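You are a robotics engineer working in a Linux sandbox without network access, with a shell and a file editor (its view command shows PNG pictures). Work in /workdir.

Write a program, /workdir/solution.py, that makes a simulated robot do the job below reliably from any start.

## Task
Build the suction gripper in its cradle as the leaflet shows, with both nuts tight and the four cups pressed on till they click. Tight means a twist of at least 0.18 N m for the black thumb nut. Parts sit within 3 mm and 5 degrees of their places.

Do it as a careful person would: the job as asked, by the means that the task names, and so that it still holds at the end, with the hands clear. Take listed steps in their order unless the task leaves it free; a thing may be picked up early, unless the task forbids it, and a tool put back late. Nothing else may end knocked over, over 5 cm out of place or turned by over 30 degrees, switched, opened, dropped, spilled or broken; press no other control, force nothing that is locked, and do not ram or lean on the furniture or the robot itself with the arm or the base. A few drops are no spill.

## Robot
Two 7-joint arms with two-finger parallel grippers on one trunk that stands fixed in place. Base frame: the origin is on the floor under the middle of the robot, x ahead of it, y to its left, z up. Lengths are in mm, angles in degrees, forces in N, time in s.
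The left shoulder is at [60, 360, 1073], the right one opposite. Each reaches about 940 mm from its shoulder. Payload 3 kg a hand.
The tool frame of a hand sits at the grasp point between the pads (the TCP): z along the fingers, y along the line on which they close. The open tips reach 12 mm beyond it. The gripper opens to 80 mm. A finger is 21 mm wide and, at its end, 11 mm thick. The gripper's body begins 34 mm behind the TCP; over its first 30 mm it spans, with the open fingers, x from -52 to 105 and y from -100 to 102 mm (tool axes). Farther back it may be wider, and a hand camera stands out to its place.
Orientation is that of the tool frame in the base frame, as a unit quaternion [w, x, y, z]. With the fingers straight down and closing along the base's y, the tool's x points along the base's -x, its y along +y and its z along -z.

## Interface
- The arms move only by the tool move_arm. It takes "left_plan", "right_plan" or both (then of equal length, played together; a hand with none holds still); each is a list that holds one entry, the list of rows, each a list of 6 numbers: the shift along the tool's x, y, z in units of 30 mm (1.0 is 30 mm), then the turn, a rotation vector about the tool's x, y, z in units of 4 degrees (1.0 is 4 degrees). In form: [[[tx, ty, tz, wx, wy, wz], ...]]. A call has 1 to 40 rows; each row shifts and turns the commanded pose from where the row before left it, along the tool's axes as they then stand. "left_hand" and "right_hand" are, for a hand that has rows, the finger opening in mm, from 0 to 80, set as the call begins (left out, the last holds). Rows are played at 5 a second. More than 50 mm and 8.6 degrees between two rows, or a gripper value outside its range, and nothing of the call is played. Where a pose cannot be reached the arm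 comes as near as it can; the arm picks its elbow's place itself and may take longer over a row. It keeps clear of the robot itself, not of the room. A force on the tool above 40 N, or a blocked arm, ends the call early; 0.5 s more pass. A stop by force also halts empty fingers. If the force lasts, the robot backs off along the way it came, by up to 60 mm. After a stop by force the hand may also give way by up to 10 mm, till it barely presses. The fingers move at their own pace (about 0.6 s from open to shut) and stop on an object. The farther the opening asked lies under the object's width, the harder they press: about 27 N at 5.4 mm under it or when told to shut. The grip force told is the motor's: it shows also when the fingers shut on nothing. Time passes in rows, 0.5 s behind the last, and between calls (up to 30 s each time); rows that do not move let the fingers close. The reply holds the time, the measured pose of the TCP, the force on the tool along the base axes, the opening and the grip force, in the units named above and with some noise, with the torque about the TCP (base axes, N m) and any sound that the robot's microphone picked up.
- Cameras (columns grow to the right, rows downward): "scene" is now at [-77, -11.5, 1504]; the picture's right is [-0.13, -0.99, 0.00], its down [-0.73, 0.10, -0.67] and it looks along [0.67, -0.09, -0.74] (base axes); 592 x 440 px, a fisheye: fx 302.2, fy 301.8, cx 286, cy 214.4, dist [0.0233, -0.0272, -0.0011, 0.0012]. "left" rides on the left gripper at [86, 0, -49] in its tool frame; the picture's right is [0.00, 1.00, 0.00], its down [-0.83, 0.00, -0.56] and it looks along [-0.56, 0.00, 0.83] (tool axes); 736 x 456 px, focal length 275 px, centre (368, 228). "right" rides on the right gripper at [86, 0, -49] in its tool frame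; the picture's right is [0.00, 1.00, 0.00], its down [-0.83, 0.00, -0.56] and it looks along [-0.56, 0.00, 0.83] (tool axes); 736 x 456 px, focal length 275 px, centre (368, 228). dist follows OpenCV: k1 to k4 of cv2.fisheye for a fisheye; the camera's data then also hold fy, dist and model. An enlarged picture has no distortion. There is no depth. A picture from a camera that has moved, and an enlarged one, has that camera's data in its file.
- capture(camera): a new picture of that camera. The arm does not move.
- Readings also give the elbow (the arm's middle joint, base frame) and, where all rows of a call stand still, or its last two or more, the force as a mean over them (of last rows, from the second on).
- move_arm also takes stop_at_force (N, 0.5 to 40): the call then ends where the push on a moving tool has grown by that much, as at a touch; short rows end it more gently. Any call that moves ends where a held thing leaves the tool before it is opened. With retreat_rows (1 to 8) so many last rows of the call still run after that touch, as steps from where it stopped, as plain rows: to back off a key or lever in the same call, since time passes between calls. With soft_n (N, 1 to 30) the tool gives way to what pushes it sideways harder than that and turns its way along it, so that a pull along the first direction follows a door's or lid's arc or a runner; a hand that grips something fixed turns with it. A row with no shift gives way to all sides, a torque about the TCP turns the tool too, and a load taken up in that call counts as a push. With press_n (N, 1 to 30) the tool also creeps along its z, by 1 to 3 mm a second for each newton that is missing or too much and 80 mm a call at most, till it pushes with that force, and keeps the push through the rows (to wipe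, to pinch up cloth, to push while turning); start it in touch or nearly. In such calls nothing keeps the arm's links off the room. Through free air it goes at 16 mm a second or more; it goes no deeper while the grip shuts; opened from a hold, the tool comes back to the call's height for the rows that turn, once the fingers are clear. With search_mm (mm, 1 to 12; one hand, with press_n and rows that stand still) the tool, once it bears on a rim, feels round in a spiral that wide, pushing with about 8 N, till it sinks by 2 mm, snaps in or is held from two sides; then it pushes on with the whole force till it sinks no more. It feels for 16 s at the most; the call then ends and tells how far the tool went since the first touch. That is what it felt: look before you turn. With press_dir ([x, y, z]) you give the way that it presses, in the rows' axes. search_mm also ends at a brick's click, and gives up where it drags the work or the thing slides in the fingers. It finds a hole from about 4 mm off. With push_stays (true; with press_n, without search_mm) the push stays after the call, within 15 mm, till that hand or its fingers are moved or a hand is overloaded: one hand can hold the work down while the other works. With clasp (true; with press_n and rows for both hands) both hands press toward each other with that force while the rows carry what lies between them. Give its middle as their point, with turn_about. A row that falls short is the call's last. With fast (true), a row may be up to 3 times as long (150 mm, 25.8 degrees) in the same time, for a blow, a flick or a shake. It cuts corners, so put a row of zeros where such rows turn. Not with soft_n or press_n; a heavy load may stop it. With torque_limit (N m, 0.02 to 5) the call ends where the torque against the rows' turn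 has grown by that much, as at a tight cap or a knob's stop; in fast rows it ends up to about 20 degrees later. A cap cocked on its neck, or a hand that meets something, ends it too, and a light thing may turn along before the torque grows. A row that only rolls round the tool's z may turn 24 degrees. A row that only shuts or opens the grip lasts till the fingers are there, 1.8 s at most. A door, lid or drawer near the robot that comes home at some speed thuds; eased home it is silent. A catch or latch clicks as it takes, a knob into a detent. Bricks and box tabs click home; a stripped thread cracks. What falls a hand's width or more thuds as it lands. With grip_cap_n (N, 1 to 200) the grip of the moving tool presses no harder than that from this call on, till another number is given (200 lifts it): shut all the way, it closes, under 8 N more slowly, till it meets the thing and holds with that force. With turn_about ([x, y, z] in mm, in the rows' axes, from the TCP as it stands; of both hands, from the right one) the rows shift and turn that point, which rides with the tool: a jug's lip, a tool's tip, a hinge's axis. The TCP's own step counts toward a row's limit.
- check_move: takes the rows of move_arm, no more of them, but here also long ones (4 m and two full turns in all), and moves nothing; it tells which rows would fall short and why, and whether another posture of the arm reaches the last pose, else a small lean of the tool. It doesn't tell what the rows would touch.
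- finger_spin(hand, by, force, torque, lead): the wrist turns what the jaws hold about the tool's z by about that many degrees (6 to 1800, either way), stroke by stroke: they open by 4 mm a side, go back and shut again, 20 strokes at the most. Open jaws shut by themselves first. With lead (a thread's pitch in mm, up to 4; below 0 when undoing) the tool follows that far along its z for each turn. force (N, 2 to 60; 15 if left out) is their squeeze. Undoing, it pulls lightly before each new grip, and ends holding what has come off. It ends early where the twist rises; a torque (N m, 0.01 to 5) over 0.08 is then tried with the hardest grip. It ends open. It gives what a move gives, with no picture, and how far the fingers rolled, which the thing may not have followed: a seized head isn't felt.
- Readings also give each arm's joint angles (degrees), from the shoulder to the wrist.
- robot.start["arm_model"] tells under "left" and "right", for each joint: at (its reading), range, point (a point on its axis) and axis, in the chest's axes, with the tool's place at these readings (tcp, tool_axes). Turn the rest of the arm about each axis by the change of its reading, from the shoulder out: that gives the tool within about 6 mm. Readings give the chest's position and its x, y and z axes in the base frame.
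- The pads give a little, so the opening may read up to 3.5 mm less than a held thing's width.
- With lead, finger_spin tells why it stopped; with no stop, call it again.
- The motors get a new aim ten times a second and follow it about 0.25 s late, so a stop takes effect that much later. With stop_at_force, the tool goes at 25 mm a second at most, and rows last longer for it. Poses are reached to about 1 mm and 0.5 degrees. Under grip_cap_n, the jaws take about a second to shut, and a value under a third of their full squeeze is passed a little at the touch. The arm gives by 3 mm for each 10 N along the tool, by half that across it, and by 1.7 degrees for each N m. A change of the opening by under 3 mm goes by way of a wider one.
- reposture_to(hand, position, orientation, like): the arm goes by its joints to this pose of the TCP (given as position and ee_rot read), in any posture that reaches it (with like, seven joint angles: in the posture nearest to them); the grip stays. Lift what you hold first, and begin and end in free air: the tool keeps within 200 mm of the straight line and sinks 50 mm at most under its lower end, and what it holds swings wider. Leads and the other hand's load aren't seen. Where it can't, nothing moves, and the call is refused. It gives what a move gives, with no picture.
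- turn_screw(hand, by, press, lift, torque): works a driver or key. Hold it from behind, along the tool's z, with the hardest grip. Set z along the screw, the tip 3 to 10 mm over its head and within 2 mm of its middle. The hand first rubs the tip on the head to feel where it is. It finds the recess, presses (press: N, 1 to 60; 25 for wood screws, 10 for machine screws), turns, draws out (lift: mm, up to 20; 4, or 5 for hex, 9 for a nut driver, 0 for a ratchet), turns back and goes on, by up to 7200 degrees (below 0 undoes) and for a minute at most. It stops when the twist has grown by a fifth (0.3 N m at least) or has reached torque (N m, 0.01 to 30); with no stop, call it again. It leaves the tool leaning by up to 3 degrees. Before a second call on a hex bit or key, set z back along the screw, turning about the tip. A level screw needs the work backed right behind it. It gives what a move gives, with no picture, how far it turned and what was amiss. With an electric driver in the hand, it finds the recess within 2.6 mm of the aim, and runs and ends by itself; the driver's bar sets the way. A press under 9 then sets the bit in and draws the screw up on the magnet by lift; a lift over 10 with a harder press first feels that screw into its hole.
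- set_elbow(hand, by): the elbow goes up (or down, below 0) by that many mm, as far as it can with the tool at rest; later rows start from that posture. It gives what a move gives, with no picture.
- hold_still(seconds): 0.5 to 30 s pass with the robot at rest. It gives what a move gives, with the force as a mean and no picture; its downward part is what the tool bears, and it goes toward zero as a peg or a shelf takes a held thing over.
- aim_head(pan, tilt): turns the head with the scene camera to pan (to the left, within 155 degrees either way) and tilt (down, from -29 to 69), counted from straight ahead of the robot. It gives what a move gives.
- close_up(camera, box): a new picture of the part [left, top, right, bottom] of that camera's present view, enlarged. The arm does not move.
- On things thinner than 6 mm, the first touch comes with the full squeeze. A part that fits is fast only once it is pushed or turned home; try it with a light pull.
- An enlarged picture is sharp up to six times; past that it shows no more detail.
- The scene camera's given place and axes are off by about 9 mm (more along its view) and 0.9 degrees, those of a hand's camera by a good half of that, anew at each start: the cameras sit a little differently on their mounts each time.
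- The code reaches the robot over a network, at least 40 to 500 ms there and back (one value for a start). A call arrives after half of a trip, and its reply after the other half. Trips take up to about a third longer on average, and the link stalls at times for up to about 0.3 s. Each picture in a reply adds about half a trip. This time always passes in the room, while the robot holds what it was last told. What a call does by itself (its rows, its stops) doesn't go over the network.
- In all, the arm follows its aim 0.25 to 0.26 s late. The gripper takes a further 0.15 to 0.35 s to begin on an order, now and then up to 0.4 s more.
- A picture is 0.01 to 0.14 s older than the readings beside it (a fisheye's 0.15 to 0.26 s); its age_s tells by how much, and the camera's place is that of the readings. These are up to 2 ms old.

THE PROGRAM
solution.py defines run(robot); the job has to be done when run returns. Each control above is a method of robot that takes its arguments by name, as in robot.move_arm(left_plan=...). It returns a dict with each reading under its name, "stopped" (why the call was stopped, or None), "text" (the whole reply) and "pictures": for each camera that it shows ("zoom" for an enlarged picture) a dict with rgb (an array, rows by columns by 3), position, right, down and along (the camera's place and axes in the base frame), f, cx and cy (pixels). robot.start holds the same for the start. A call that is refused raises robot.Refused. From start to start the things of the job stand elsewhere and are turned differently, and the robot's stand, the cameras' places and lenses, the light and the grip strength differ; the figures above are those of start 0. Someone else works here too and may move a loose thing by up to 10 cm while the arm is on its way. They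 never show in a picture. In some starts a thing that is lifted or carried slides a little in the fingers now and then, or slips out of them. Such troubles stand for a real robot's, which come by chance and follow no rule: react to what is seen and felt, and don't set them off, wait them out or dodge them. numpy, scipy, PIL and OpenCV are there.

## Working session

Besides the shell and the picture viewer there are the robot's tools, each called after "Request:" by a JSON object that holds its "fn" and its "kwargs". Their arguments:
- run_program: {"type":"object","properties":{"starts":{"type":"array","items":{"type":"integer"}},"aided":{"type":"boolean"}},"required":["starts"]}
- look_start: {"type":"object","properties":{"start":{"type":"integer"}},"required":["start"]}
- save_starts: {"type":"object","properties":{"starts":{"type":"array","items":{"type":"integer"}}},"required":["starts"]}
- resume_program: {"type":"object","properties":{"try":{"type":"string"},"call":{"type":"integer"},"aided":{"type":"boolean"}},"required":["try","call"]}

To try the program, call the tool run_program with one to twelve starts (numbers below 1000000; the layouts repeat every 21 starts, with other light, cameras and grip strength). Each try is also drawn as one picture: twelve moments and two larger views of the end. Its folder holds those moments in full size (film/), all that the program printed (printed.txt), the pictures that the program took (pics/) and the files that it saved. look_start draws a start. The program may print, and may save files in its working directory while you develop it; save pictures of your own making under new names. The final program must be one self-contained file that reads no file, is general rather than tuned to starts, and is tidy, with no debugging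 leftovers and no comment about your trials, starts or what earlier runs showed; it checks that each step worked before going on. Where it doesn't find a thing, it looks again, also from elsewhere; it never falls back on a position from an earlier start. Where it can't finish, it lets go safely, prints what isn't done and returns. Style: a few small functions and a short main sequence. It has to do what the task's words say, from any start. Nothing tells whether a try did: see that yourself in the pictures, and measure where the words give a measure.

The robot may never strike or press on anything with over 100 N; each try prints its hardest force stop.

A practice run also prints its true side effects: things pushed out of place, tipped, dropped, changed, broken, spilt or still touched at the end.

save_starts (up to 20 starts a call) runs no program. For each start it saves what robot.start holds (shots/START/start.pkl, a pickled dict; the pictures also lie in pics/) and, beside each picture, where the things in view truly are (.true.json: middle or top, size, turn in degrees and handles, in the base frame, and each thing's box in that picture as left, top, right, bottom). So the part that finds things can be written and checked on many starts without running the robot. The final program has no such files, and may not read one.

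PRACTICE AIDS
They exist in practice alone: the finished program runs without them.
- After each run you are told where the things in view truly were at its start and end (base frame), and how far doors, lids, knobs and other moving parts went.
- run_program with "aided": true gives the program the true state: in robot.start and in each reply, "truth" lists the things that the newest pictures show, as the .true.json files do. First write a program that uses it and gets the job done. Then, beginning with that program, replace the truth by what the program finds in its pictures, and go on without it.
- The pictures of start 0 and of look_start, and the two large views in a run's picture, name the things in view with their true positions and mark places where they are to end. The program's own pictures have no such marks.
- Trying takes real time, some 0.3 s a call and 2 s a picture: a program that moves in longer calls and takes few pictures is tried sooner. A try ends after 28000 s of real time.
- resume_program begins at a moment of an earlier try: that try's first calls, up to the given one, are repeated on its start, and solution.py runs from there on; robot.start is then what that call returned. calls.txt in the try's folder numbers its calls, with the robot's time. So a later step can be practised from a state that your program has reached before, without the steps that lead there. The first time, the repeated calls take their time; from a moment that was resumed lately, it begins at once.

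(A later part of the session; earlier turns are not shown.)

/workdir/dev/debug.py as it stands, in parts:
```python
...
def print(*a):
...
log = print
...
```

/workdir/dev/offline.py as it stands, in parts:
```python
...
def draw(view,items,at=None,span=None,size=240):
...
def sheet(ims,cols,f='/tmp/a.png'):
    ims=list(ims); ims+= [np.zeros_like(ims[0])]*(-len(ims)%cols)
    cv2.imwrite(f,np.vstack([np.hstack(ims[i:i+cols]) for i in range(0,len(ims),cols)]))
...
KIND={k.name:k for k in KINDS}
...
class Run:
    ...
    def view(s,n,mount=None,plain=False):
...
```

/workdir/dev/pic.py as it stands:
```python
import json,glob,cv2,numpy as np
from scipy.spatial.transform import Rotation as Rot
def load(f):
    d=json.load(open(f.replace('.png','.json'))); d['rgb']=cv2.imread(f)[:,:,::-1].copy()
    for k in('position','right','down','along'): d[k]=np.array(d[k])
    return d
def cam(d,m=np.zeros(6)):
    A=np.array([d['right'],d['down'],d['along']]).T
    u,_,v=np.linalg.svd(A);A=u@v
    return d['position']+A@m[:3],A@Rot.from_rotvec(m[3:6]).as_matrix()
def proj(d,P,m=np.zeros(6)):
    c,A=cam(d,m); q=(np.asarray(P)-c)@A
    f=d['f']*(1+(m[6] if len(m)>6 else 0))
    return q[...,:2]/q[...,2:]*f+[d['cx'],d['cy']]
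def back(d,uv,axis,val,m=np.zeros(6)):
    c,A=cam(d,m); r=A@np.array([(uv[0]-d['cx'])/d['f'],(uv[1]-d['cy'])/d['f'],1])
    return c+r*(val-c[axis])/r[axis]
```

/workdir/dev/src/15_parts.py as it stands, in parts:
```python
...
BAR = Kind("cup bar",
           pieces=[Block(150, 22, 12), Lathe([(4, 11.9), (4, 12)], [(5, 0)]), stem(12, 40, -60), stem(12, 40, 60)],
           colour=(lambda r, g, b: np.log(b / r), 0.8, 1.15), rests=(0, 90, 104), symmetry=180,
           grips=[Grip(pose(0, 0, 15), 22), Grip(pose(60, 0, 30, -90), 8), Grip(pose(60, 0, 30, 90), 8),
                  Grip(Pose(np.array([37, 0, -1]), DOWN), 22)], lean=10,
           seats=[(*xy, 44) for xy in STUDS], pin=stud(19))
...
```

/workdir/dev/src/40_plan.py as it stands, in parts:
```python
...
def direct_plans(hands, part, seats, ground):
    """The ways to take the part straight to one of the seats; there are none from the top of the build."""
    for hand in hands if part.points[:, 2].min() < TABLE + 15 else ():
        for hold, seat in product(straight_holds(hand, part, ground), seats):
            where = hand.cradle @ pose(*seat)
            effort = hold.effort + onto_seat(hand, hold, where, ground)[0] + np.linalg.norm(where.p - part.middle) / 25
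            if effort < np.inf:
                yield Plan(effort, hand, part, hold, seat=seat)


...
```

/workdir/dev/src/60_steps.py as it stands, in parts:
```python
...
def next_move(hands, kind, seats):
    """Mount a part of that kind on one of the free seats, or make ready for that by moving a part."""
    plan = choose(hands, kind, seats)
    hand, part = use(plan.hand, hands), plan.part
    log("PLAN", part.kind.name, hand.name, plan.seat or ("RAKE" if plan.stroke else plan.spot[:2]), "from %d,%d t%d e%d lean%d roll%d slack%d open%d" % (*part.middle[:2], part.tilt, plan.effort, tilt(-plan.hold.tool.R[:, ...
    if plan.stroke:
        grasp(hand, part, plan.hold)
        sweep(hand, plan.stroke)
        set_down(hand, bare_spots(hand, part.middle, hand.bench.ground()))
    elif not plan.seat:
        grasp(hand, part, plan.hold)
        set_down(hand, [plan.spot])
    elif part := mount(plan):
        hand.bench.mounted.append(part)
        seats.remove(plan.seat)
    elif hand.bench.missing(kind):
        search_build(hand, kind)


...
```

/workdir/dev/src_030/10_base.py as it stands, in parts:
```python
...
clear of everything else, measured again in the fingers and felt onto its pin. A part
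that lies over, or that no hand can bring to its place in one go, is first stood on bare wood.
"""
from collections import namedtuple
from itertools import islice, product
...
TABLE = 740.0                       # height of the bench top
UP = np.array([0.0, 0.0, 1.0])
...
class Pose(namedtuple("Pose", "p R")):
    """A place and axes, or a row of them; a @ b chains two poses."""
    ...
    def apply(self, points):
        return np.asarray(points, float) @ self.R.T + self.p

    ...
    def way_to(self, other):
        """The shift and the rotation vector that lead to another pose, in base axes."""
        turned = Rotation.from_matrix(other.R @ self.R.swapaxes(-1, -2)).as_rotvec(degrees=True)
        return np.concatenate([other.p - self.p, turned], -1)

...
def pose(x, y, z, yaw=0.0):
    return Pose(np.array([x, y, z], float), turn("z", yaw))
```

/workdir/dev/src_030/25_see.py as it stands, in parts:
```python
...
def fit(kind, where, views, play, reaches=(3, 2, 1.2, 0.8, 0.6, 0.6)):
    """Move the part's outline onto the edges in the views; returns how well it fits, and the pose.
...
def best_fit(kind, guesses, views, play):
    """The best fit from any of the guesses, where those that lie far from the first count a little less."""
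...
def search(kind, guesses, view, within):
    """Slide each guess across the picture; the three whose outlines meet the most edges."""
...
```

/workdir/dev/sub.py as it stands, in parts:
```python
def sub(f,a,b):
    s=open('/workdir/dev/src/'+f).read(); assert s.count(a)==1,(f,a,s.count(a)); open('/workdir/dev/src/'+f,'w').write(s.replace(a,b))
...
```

```bash
cd /workdir; cp -r dev/src dev/src_033; for d in runs/033_*; do echo "== ${d##*/}"; sed 's/ c[0-9]* \(p[0-9]*\) \[w[0-9]* r[0-9]* u[0-9]*\]/ \1/' $d/log.txt | sed -n '/CHAOS/,$p' | grep -E "CHAOS|on build|locate|PLAN|RESURVEY|Trying|set down" | grep -v "has left the fingers" | sed 's/RESURVEY \[.*/RESURVEY/; s/cup bar //; s/CHAOS.*/DROP/' | sed -E 's/\[[^]]*\]//g; s/  +/ /g; s/ roll.*//' | cut -c6-70 | tr '\n' '|' | cut -c1-1500; echo; done
```

```text
== 033_start133
p68 DROP|p74 on build 0.75 77.88 T:bar 710,-75,803 t76|p76 locate 0.70 2 77.96 T:bar 710,-75,803 t76|p76 PLAN right from 710,-74 t77 e113 lean32|p77 set down 0.00 stopped|p79 locate 0.71 2 0.55 T:bar 612,66,760 t0|p79 PLAN left (0,78,44) from 612,66 t0 e13 lean0|p85 PLAN right (0,-78,44) from 684,-304 t0 e45 lean9|p89 DROP|p95 on build 0.68 78.57 T:bar 708,-185,802 t78|p98 locate 0.68 3 77.19 T:bar 708,-185,802 t78|p98 PLAN right from 708,-185 t77 e115 lean37|p99 set down 0.00 stopped|p101 locate 0.75 2 0.41 T:bar 612,-296,760 t0|p101 PLAN right (0,-78,44) from 612,-296 t0 e10 lean0|

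== 033_start134
p59 DROP|p65 on build 0.77 177.90 T:bar 708,-20,776 t180|p67 locate 0.78 2 178.06 T:bar 708,-20,776 t180|p67 PLAN left from 707,-18 t178 e741 lean10|p68 set down 160.31 stopped|p70 locate 0.82 2 89.33 T:bar 656,156,751 t90|p70 PLAN left from 655,156 t89 e153 lean39|p71 set down 10.00 stopped|p73 locate 0.72 2 0.45 T:bar 754,331,760 t0|p73 PLAN right (0,-78,44) from 623,-246 t0 e12 lean0|p79 PLAN left (0,78,44) from 754,330 t0 e20 lean0|p83 DROP|p89 on build 0.66 177.64 T:bar 707,-7,807 t19|p91 locate 0.80 2 170.40 T:bar 707,-7,807 t19|p91 PLAN left from 706,0 t170 e744 lean12|p92 set down 160.31 None|p94 locate 0.79 2 0.74 T:bar 665,159,760 t0|p94 PLAN left (0,78,44) from 664,158 t0 e10 lean0|

== 033_start136
p67 DROP|p73 on build 0.78 76.89 T:bar 715,66,803 t77|p75 locate 0.81 2 76.63 T:bar 715,66,803 t77|p75 PLAN right from 715,66 t76 e113 lean31|p76 set down 0.00 stopped|p78 locate 0.77 2 0.46 T:bar 634,-392,760 t0|p78 PLAN right (0,-78,44) from 639,-223 t0 e11 lean0|p84 PLAN right (0,78,44) from 633,-391 t0 e34 lean0|p88 DROP|p94 on build 0.82 178.45 T:bar 714,61,776 t180|p96 locate 0.70 2 179.83 T:bar 714,61,776 t180|p96 PLAN right from 713,61 t179 e726 lean10|p97 set down 159.56 stopped|p99 locate 0.81 2 89.82 T:bar 638,-371,751 t90|p99 PLAN right from 638,-371 t89 e139 lean44|p100 set down 5.00 stopped|p102 locate 0.78 2 0.25 T:bar 612,-393,760 t0|p102 PLAN right (0,78,44) from 612,-393 t0 e34 lean0|p110 on build 0.72 0.17 T:bar 715,91,804 t0|p112 locate 0.77 2 179.67 T:bar 715,91,804 t0|p112 PLAN right from 714,90 t179 e735 lean20|p113 set down 160.30 None|p115 locate 0.83 2 0.39 T:bar 640,-372,760 t0|p115 PLAN right (0,78,44) from 640,-371 t0 e31 lean0|

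== 033_start138
p65 DROP|p71 on build 0.62 177.62 T:bar 719,100,776 t180|p73 locate 0.72 2 179.55 T:bar 719,100,776 t180|p73 PLAN left from 718,100 t179 e998 lean0|p74 set down 157.73 stopped|p76 locate 0.72 2 90.71 T:bar 607,350,751 t90|p76 PLAN left from 606,349 t90 e144 lean45|p77 set down 5.00 stopped|p79 locate 0.66 2 1.54 T:bar 612,353,760 t0|p79 PLAN left (0,78,44) from 612,352 t0 e13 lean0|p85 PLAN right (0,-78,44) from 683,-80 t0 e22 lean0|p89 DROP|p95 on build 0.52 179.10 T:bar 711,26,780 t163|p98 locate 0.29 3 63.99 T:bar 711,26,780 t163|p101 locate 0.30 3 137.03 T:eam 714,83,775 t0|p101 RESURVEY|p122 locate 0.30 3 91.40 T:eam 714,83,775 t0|p125 locate 0.27 3 91.65 T:eam 714,83,775 t0|p125 RESURVEY|p146 locate 0.33 3 110.66 T:bar 711,26,780 t163|p149 locate 0.49 3 150.27 T:bar 711,26,780 t163|p149 PLAN right from 711,42 t150 e983 lean29|p150 Trying again: the has been moved.|p155 locate 0.32 3 89.62 T:bar 711,26,780 t163|p158 locate 0.34 3 142.38 T:bar 711,26,780 t163|p158 RESURVEY|state > LIMIT or sum("RESURVEY" in l for l in _lines) > 2: raise |

== 033_start139
p65 DROP|p71 on build 0.71 81.63 T:bar 711,-114,802 t81|p73 locate 0.74 2 81.19 T:bar 711,-114,802 t81|p73 PLAN left from 710,-113 t81 e117 lean36|p74 set down 0.00 stopped|p76 locate 0.74 2 0.34 T:bar 603,340,760 t0|p76 PLAN right (0,78,44) from 612,159 t0 e14 lean0|p82 PLAN left (0,-78,44) from 603,339 t0 e63 lean9|p86 DROP|p92 on build 0.74 177.20 T:bar 718,-103,776 t180|p94 locate 0.86 2 179.01 T:bar 718,-103,776 t180|p94 PLAN right from 717,-102 t179 e941 lean0|p95 set down 159.41 stopped|p97 locate 0.70 2 90.14 T:bar 639,-235,751 t90|p97 PLAN right from 640,-235 t90 e184 lean30|p98 set down 20.00 stopped|p100 locate 0.78 2 0.46 T:bar 654,-239,760 t0|p100 PLAN right (0,-78,44) from 654,-238 t0 e8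 lean0|

== 033_start142
p56 DROP|p62 on build 0.74 85.31 T:bar 749,63,801 t84|p64 locate 0.70 2 83.57 T:bar 749,63,801 t84|p64 PLAN left from 749,62 t83 e132 lean33|p65 set down 5.00 stopped|p67 locate 0.78 2 0.48 T:bar 612,280,760 t0|p67 PLAN left (0,78,44) from 612,280 t0 e12 lean0|p73 PLAN left (0,-78,44) from 705,479 t0 e25 lean0|p77 DROP|p83 on build 0.78 178.27 T:bar 744,69,776 t180|p85 locate 0.87 2 179.79 T:bar 744,69,776 t180|p85 PLAN right from 743,69 t179 e962 lean0|p86 set down 160.00 stopped|p88 locate 0.80 2 89.57 T:bar 617,-195,751 t90|p88 PLAN left from 617,-194 t89 e141 lean44|p89 set down 5.00 stopped|p91 locate 0.83 2 0.13 T:bar 636,-200,760 t0|p91 PLAN left (0,-78,44) from 635,-200 t0 e38 lean9|

== 033_start143
p66 DROP|p72 on build 0.76 178.03 T:bar 721,56,776 t180|p74 locate 0.86 2 178.44 T:bar 721,56,776 t180|p74 PLAN left from 721,54 t178 e933 lean1|p75 set down 160.00 stopped|p77 locate 0.69 2 88.72 T:bar 610,-110,751 t90|p77 PLAN right from 609,-110 t88 e156 lean43|p78 set down 10.00 stopped|p81 locate 0.57 3 0.63 T:bar 565,-81,760 t0|p81 PLAN right (0,-78,44) from 564,-81 t0 e10 lean0|p87 PLAN left (0,78,44) from 648,466 t0 e18 lean0|p91 DROP|p97 on build 0.74 179.19 T:bar 711,125,776 t180|p99 locate 0.68 2 179.42 T:bar 711,125,776 t180|p99 PLAN right from 711,125 t179 e961 lean0|p100 set down 160.00 stopped|p102 locate 0.68 2 89.31 T:bar 611,-123,751 t90|p102 PLAN left from 611,-123 t89 e165 lean29|p103 set down 15.00 stopped|p105 locate 0.67 2 1.29 T:bar 634,-104,760 t0|p105 PLAN left (0,78,44) from 634,-104 t0 e15 lean0|
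```

```bash
cd /workdir; sed 's/ c[0-9]* \(p[0-9]*\) \[w[0-9]* r[0-9]* u[0-9]*\]/ \1/' runs/033_start136/log.txt | sed -n '/p102 PLAN/,$p' | cut -c1-170; python3 - <<'E'
import glob,re,collections
import numpy as np
D=collections.defaultdict(list)
for r in ('022','023','024','026','028','029','031','033'):
    for d in sorted(glob.glob(f'/workdir/runs/{r}_*')):
        for l in open(d+'/log.txt'):
            m=re.search(r'on_pin (cup bar|thumb nut|sleeve|cup) ([\d.]+)',l)
            if m: D[m[1]].append((float(m[2]),d[-12:]))
for k,v in D.items(): 
    v.sort(); print(k,len(v),[x for x in v if .3<x[0]<.62], [x[0] for x in v if x[0]<=.3])
E
```

```text
1062 p102 PLAN cup bar right (0,78,44) from 612,-393 t0 e34 lean0 roll-71 slack237 open40
1081 p104 seat 0.77 [ 1.01  0.38 -0.18]
1090 p105 unmoved 0.75 [ 0.37 -0.26  0.04] T:bar 612,-393,760 t0
1095 p105 grasp [ 2.16 -0.02  1.6 ] None
1096 p105 shut 20.90 44.70 [0.10 0.80 0.00]
1122 p106 load 0.74 [ 0.74 -0.08  3.97 -0.06  0.6  -0.09] [714.72  90.12 833.83] T:bar 715,90,833 t1 0.59
1130 p106   felt [0.03 0.71 4.53] [-1.00 0.00 -0.90] stopped
1149 p108 on_pin cup bar 0.43 [ 1.2  79.97 43.53] 0.34 -0.34 T:bar 715,91,804 t0
1161 p110 on build cup bar 0.72 [715.29  90.97 804.02] 0.17 T:bar 715,91,804 t0
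1193 p112 locate cup bar 0.77 2 [714.8   90.77 775.94] 179.67 T:bar 715,91,804 t0
1218 p112 PLAN cup bar right [ 636. -368.] from 714,90 t179 e735 lean20 roll100 slack24 open40
1225 p113 unmoved 0.81 [ 0.04 -0.02  0.11] T:bar 715,91,804 t0
1230 p113 grasp [ 0.6  -0.79  0.52] None
1232 p113 shut 21.20 44.90 [-0.30 -1.80 -0.80]
1260 p113 set down [ 636. -368.  740.] [ 2.52 -0.39 -2.75] 160.30 None
1274 p115 locate cup bar 0.83 2 [ 640.24 -371.55  759.84] 0.39 T:bar 640,-372,760 t0
1274 p115 PLAN cup bar right (0,78,44) from 640,-371 t0 e31 lean0 roll-31 slack210 open40
1294 p117 seat 0.76 [ 1.26  0.4  -0.13]
1301 p118 unmoved 0.79 [ 0.26 -0.22 -0.26] T:bar 640,-372,760 t0
1306 p118 grasp [-0.55 -1.5   0.5 ] None
1307 p118 shut 21.20 45.10 [1.40 0.10 0.70]
1330 p119 load 0.74 [ 0.41 -0.17  5.19  0.08 -0.26 -0.15] [713.05  91.84 834.01] T:bar 713,92,833 t0 0.74
1339 p119   felt [-0.66  0.13  0.4 ] [0.60 0.10 0.00] stopped
1353 p121 on_pin cup bar 0.75 [ 0.25 78.75 43.72] 0.21 0.09 T:bar 714,91,804 t0
1353 p121 Not finished: experiment: bars built. Not yet mounted: 2 x thumb nut, 4 x sleeve, 4 x cup.
cup bar 180 [(0.43, '033_start136'), (0.52, '031_start130'), (0.52, '033_start143'), (0.54, '028_start116'), (0.56, '028_start110'), (0.57, '/023_start66'), (0.57, '/026_start97'), (0.58, '/022_start52'), (0.58, '/023_start58'), (0.58, '028_start109'), (0.59, '/026_start97'), (0.6, '/026_start90')] [0.19, 0.2, 0.2, 0.2, 0.2, 0.2, 0.21, 0.21, 0.22, 0.22, 0.22, 0.22, 0.23, 0.23, 0.23, 0.24, 0.24, 0.25, 0.28]
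thumb nut 150 [] [0.25, 0.25, 0.26, 0.26, 0.28]
sleeve 288 [(0.32, '028_start108'), (0.32, '028_start109'), (0.34, '028_start108'), (0.37, '028_start109')] []
cup 280 [] [0.26, 0.28]
```

```bash
cd /workdir; cat > /tmp/t.py <<'E'
exec(open('/workdir/dev/offline.py').read())
import re
ims=[]
for r,thr in (('033_start136',.5),('031_start130',.55),('033_start143',.55),('028_start116',.55)):
    R_=Run(r)
    for l in open(R_.d+'/log.txt'):
        m=re.search(r' p(\d+) .*on_pin cup bar ([\d.]+) \[([^\]]*)\]',l)
        if not m or not .3<float(m[2])<thr: continue
        n=int(m[1]); views=[R_.view(n-1),R_.view(n)]; c=views[0].cradle
        seat=Pose(views[0].target-20*UP,c.R); kind=BAR
        guesses = [seat @ pose(x, y, z) for z in np.arange(0, kind.pin.height, 1.5) for x, y in ((0, 0), (-1.5, 0), (1.5, 0), (0, -1.5), (0, 1.5))]
        s,w=best_fit(kind,guesses,views,np.diag([2,2,2,1,1,2.]))
        s2,w2=fit(kind,w,views,np.diag([2,2,2,1,1,2.]))
        g=[seat@pose(0,y,0,a) for y in (-1,0,1) for a in (-2,-1,0,1,2)]
        s3,w3=max((fit(kind,q,views,np.diag([2,2,2,1,1,2.])) for q in g),key=lambda x:x[0])
        print(r,n,'%.2f %.2f %.2f'%(s,s2,s3),seat.way_to(w),seat.way_to(w2),seat.way_to(w3),[round(fit(kind,w,[v],np.eye(6))[0],2) for v in views])
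        if len(ims)<4: ims+=[draw(v,[(kind,w,'%.2f'%s)],seat.apply(kind.middle),190,480) for v in views]
sheet(ims,2)
E
OMP_NUM_THREADS=1 python3 /tmp/t.py
```

```text
033_start136 108 0.43 0.65 0.72 [ 0.19  1.59 -0.47 -0.28 -0.2  -0.42] [ 0.2   0.27 -0.53 -0.26 -0.35 -1.8 ] [-0.07  0.27 -1.62 -0.15  0.54 -1.83] [np.float64(0.79), np.float64(0.43)]
031_start130 61 0.52 0.52 0.52 [-1.09 -0.17 -0.53  0.11  0.07 -0.05] [-1.07 -0.17 -0.53  0.09  0.09 -0.05] [-0.99 -0.16 -0.48  0.07  0.16 -0.07] [np.float64(0.67), np.float64(0.77)]
033_start143 87 0.52 0.58 0.58 [ 0.73  0.11 -0.48 -0.12  0.14 -0.32] [ 0.91 -0.02 -1.94 -0.36 -0.26 -0.33] [ 0.92 -0.02 -1.79 -0.35 -0.34 -0.32] [np.float64(0.77), np.float64(0.7)]
028_start116 90 0.54 0.54 0.54 [-0.25  0.45  0.16 -0.1   0.09 -0.09] [-0.23  0.43  0.27 -0.19  0.03 -0.1 ] [-0.21  0.44  0.22 -0.17 -0.03 -0.11] [np.float64(0.63), np.float64(0.77)]
```

View /tmp/a.png

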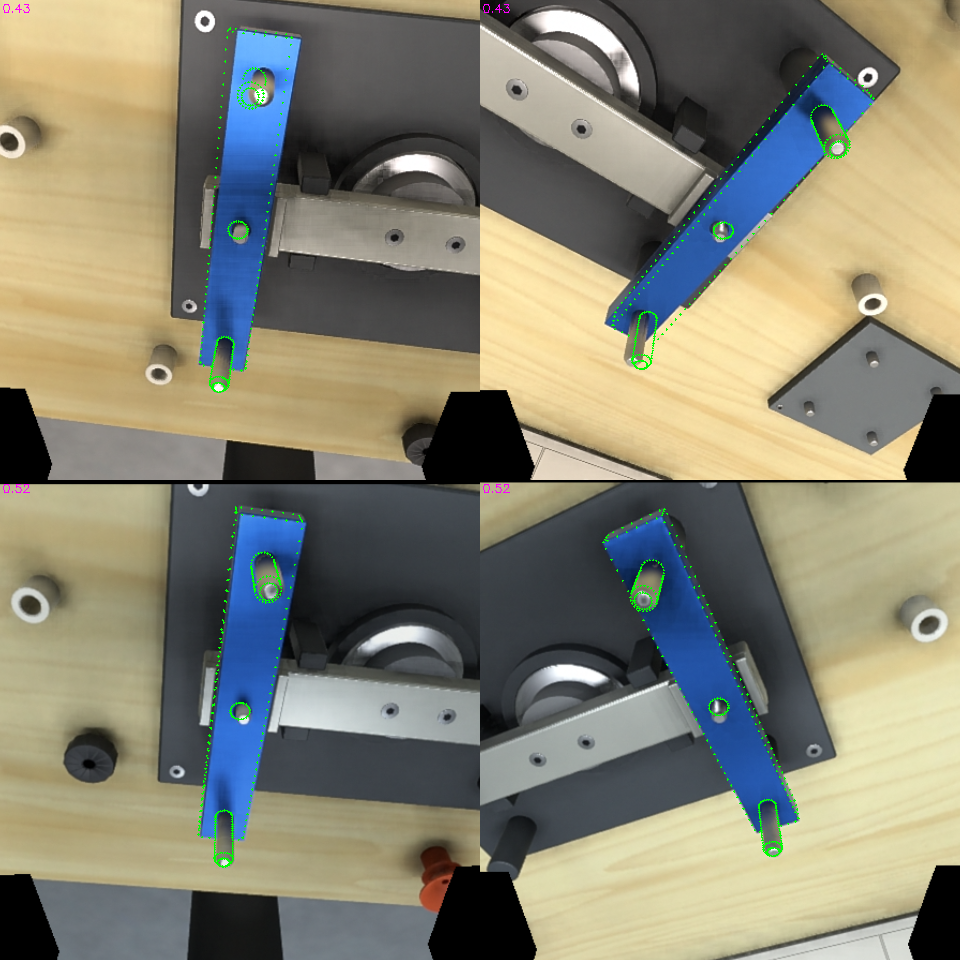

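```bash
cd /workdir; cat > dev/pintest.py <<'E'
exec(open('/workdir/dev/offline.py').read())
import re
half=int(sys.argv[1]); c=0
for rr in ('022','023','024','026','028','031','032','033'):
  for d in sorted(glob.glob(f'/workdir/runs/{rr}_*')):
    R_=Run(d.split('/')[-1])
    for l in open(R_.d+'/log.txt'):
        m=re.search(r' p(\d+) .*on_pin (cup bar|thumb nut|sleeve|cup) ([\d.]+) \[([^\]]*)\]',l)
        if not m: continue
        kind=KIND[m[2]]
        if kind is not BAR or float(m[3])>.64: continue
        c+=1
        if c%2!=half: continue
        n=int(m[1]); views=[R_.view(n-1),R_.view(n)]; cr=views[0].cradle
        seat=Pose(views[0].target-kind.middle,cr.R); play=np.diag([2,2,2,1,1,2.])
        guesses = [seat @ pose(x, y, z, a) for z in np.arange(0, kind.pin.height, 1.5) for x, y, a in ((0, 0, 0), (-1.5, 0,0), (1.5, 0,0), (0, -1.5,0), (0, 1.5,0), (0,0,-1.7),(0,0,1.7))]
        s,w=best_fit(kind,guesses,views,play)
        print(d[-12:],n,m[3],'%.2f'%s,seat.way_to(w)[[0,1,2,5]],flush=True)
E
export OMP_NUM_THREADS=1; (python3 dev/pintest.py 0 > /tmp/a.txt 2>&1 &); python3 dev/pintest.py 1 > /tmp/b.txt; sleep 8; cat /tmp/a.txt /tmp/b.txt | sort -k3 -n | awk '{printf "%s>%s ", $3,$4} END{print ""}'; cat /tmp/a.txt /tmp/b.txt | awk '$3>0.4' | sort -k4 -n | head -12
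```

```text
0.19>0.19 0.19>0.19 0.19>0.19 0.20>0.21 0.20>0.20 0.20>0.20 0.20>0.20 0.20>0.21 0.20>0.20 0.20>0.20 0.20>0.20 0.21>0.21 0.21>0.21 0.21>0.21 0.21>0.21 0.21>0.21 0.22>0.22 0.22>0.22 0.22>0.22 0.22>0.22 0.22>0.26 0.22>0.22 0.23>0.24 0.23>0.23 0.23>0.23 0.23>0.23 0.23>0.23 0.24>0.24 0.24>0.24 0.24>0.24 0.24>0.24 0.24>0.25 0.25>0.25 0.26>0.26 0.28>0.28 0.43>0.72 0.52>0.52 0.52>0.52 0.54>0.54 0.56>0.56 0.57>0.57 0.57>0.57 0.58>0.58 0.58>0.58 0.58>0.58 0.59>0.59 0.60>0.60 0.62>0.62 0.62>0.62 0.62>0.62 0.62>0.62 0.63>0.63 0.63>0.63 0.63>0.63 0.63>0.63 0.63>0.63 0.63>0.63 0.64>0.64 0.64>0.64 0.64>0.64 0.64>0.64 0.64>0.64 
031_start130 61 0.52 0.52 [-1.09 -0.17 -0.53 -0.05]
033_start143 87 0.52 0.52 [ 0.73  0.11 -0.48 -0.32]
028_start116 90 0.54 0.54 [-0.25  0.45  0.16 -0.09]
028_start110 75 0.56 0.56 [ 1.11 -0.04 -0.25  0.43]
/023_start66 111 0.57 0.57 [ 0.86  0.77 -0.55 -0.06]
/026_start97 75 0.57 0.57 [ 1.21  0.56 -0.35  0.32]
/022_start52 71 0.58 0.58 [ 0.86  0.37 -0.87  0.18]
/023_start58 65 0.58 0.58 [ 1.79 -0.49 -0.01  0.01]
028_start109 69 0.58 0.58 [ 1.31  0.34 -0.17  0.39]
/026_start97 69 0.59 0.59 [ 0.87  0.81 -1.02  0.24]
/026_start90 73 0.60 0.60 [ 0.27  0.14 -0.8   0.2 ]
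/022_start55 69 0.62 0.62 [ 1.11  0.79 -0.48  0.22]
```

```bash
cd /workdir; python3 - <<'E'
import sys; sys.path.insert(0,'/workdir/dev')
from sub import *
sub('50_look.py','''    guesses = [seat @ pose(x, y, z) for z in np.arange(0, kind.pin.height, 1.5)
               for x, y in ((0, 0), (-1.5, 0), (1.5, 0), (0, -1.5), (0, 1.5))]
''','''    guesses = [seat @ pose(x, y, z, yaw) for z in np.arange(0, kind.pin.height, 1.5)
               for x, y in ((0, 0), (-1.5, 0), (1.5, 0), (0, -1.5), (0, 1.5))
               for yaw in ((0, -1.7, 1.7) if kind is BAR else (0,))]
''')
sub('10_base.py','''that lies over, or that no hand can bring to its place in one go, is first stood on bare wood.
''','''that lies over, or that no hand can bring to its place in one go, is first stood on bare
wood; one that lies out of reach is swept nearer with a bar.
''')
sub('40_plan.py','''    """The ways to take the part straight to one of the seats; there are none from the top of the build."""
    for hand in hands if part.points[:, 2].min() < TABLE + 15 else ():
''','''    """The ways to take the part straight to one of the seats; there are none from the top of the build."""
    if part.points[:, 2].min() > TABLE + 15:
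        return
    for hand in hands:
''')
sub('60_steps.py','''    """Mount a part of that kind on one of the free seats, or make ready for that by moving a part."""''','''    """Mount a part of that kind on one of the free seats, or make ready for that by moving some part."""''')
E
dev/build.sh final; awk 'length>120' solution.py; grep -n "log(\|truth\|print(" solution.py; python3 -m pyflakes solution.py 2>&1 | head; diff -r dev/src dev/src_030 | grep '^[<>]' | cut -c1-150 | head -90; cp -r dev/src dev/src_034
```

```text
1498 solution.py
277:           colour=(lambda r, g, b: np.log(b / r), 0.8, 1.15), rests=(0, 90, 104), symmetry=180,
283:           colour=(lambda r, g, b: -np.log(np.maximum(r, b * 0.7)), 0.55, 1.3), rests=(0, 45, 90, 180), symmetry=15,
288:              colour=(lambda r, g, b: 0.45 - np.abs(np.log(b / r) - 0.45) + np.log(np.minimum(r / 0.7, 1)), 0.05, 0.25),
295:           colour=(lambda r, g, b: np.log(r / g), 0.35, 0.65), rests=(0, 70, 180), symmetry=15,
417:    shade = np.log(np.mean([view.sample(lines + along[:, None] * s) for s in (-0.35, 0, 0.35)], 0) + 20)
468:    shade = cv2.GaussianBlur(np.log(patch + 20), (7, 7), 1.2)
576:        self.bare |= (np.abs(np.log(b / r)) < 0.15) & (np.abs(np.log(r / g)) < 0.07) & (r > 0.5)
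1352:            print(f"Trying again: {trouble}.")
1361:        print(f"Trying again: {trouble}.")
1436:        print(f"Trying again: {trouble}.")
1481:        print(f"The {hand.name} arm is not clear: {trouble}.")
1493:        print("The suction gripper is built.")
1496:        print(f"Not finished: {trouble}. Not yet mounted: {rest}.")
python3.13: No module named pyflakes
< that lies over, or that no hand can bring to its place in one go, is first stood on bare
< wood; one that lies out of reach is swept nearer with a bar.
> that lies over, or that no hand can bring to its place in one go, is first stood on bare wood.
<            grips=[Grip(pose(0, 0, 15), 22), Grip(pose(60, 0, 30, -90), 8), Grip(pose(60, 0, 30, 90), 8),
<                   Grip(Pose(np.array([37, 0, -1]), DOWN), 22)], lean=10,
>            grips=[Grip(pose(0, 0, 15), 22), Grip(pose(60, 0, 30, -90), 8), Grip(pose(60, 0, 30, 90), 8)], lean=10,
<     topple = 20 * (hold.width == BAR.width and hold.held.R[2, 2] > 0)   # a bar must not stay standing on its stems
<     R = turn("z", heading) @ turn("y", lean) @ turn("x", topple) @ DOWN @ hold.held.R
>     R = turn("z", heading) @ turn("y", lean) @ DOWN @ hold.held.R
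<     height = targets.spread(hold.kind.middle[None])[:, 0, 2] - TABLE
<     effort += np.where((room > 15) & (height < 55), 3 * off + height, np.inf)
>     effort += np.where(room > 15, 3 * off, np.inf) + targets.spread(hold.kind.middle[None])[:, 0, 2] - TABLE
<     """The ways to take the part straight to one of the seats; there are none from the top of the build."""
<     if part.points[:, 2].min() > TABLE + 15:
<         return
>     """The ways to take the part straight to one of the seats."""
< def measure(hand, kind, views, foot, half, tilts, play):
<     """The best fit of a part that rests around a point, and its pose; one that dips into the bench counts less."""
> def measure(hand, part, views, tilts, play):
>     """How well the part fits the views at best, and in which pose; one that dips into the bench counts less."""
>     kind, foot = part.kind, np.r_[part.middle[:2], max(part.points[:, 2].min(), TABLE)]
<             for view in views for seen in find_parts(kind, view, foot, half, tilts, play)]
>             for view in views for seen in find_parts(kind, view, foot, 10, tilts, play)]
<     foot = np.r_[part.middle[:2], max(part.pose.apply(kind.hulls[0])[:, 2].min(), TABLE)]
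<     score, where = measure(hand, kind, views, foot, 10, rests, RESTING)
>     score, where = measure(hand, part, views, rests, RESTING)
<         free = measure(hand, kind, views, foot, 10, rests, RESTING)
<         propped = measure(hand, kind, views, foot, 10, (range(15, 90, 15), range(90, 180, 15)), PROPPED)
>         free = measure(hand, part, views, rests, RESTING)
>         propped = measure(hand, part, views, (range(15, 90, 15), range(90, 180, 15)), PROPPED)
< def search_build(hand, kind):
<     """Look for a part of that kind that has come to rest on top of the build."""
<     views = [hand.look(hand.cradle.p + 40 * UP, 270, 260, around) for around in (20, 130)]
<     for view, part in product(views, hand.bench.mounted):
<         if part.kind is kind:
<             view.blank(part.points)
<     rests = [[rest] for rest in kind.rests]
<     score, where = max((measure(hand, kind, views, hand.cradle.p + level * UP, 100, rests, PROPPED)
<                         for level in (32, 52)), key=lambda found: found[0])
<     log("on build", kind.name, score, where and where.apply(kind.middle), where and tilt(where.R[:, 2]), where and truth(where.apply(kind.middle)))
<     if score > 0.55:
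<         hand.bench.loose.append(Part(kind, where))
< 
< 
<     guesses = [seat @ pose(x, y, z, yaw) for z in np.arange(0, kind.pin.height, 1.5)
<                for x, y in ((0, 0), (-1.5, 0), (1.5, 0), (0, -1.5), (0, 1.5))
<                for yaw in ((0, -1.7, 1.7) if kind is BAR else (0,))]
>     guesses = [seat @ pose(x, y, z) for z in np.arange(0, kind.pin.height, 1.5)
>                for x, y in ((0, 0), (-1.5, 0), (1.5, 0), (0, -1.5), (0, 1.5))]
<     """Mount a part of that kind on one of the free seats, or make ready for that by moving some part."""
>     """Mount a part of that kind on one of the free seats, or make ready for that by moving a part."""
<     elif hand.bench.missing(kind):
<         search_build(hand, kind)
```

```bash
cd /workdir; ls; wc -l solution.py; python3 -m py_compile solution.py && echo ok; md5sum solution.py
```

```text
__pycache__
dev
pics
runs
shots
solution.py
start0
1498 solution.py
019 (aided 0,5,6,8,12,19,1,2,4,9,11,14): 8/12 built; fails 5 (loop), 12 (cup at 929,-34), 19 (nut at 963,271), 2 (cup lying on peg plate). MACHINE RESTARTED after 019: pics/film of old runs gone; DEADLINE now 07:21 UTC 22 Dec
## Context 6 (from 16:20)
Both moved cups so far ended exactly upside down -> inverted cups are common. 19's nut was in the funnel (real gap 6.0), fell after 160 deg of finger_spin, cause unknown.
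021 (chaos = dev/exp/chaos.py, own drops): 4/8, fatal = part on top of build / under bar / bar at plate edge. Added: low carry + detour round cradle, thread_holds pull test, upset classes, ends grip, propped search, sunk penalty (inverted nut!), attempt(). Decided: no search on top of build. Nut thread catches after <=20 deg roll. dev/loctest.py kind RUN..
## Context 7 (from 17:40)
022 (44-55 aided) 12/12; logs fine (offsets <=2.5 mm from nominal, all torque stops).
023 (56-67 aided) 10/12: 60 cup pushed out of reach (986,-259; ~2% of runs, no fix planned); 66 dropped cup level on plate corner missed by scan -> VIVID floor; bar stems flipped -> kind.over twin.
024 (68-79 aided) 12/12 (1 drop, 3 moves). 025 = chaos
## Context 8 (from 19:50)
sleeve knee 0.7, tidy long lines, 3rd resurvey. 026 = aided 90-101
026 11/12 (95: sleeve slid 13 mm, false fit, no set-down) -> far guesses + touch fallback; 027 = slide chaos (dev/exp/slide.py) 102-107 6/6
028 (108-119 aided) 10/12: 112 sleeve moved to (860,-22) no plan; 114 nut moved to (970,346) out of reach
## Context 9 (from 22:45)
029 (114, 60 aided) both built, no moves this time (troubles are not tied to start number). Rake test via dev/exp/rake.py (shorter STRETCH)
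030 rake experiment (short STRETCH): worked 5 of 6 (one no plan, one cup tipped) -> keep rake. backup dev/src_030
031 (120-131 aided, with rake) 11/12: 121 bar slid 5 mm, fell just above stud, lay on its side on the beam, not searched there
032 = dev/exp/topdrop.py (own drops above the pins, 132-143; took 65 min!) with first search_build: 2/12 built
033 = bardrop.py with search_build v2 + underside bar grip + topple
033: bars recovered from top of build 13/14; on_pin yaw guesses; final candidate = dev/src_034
ok
3d61b2573c76f912cfa3e2e841ec5716  solution.py
```

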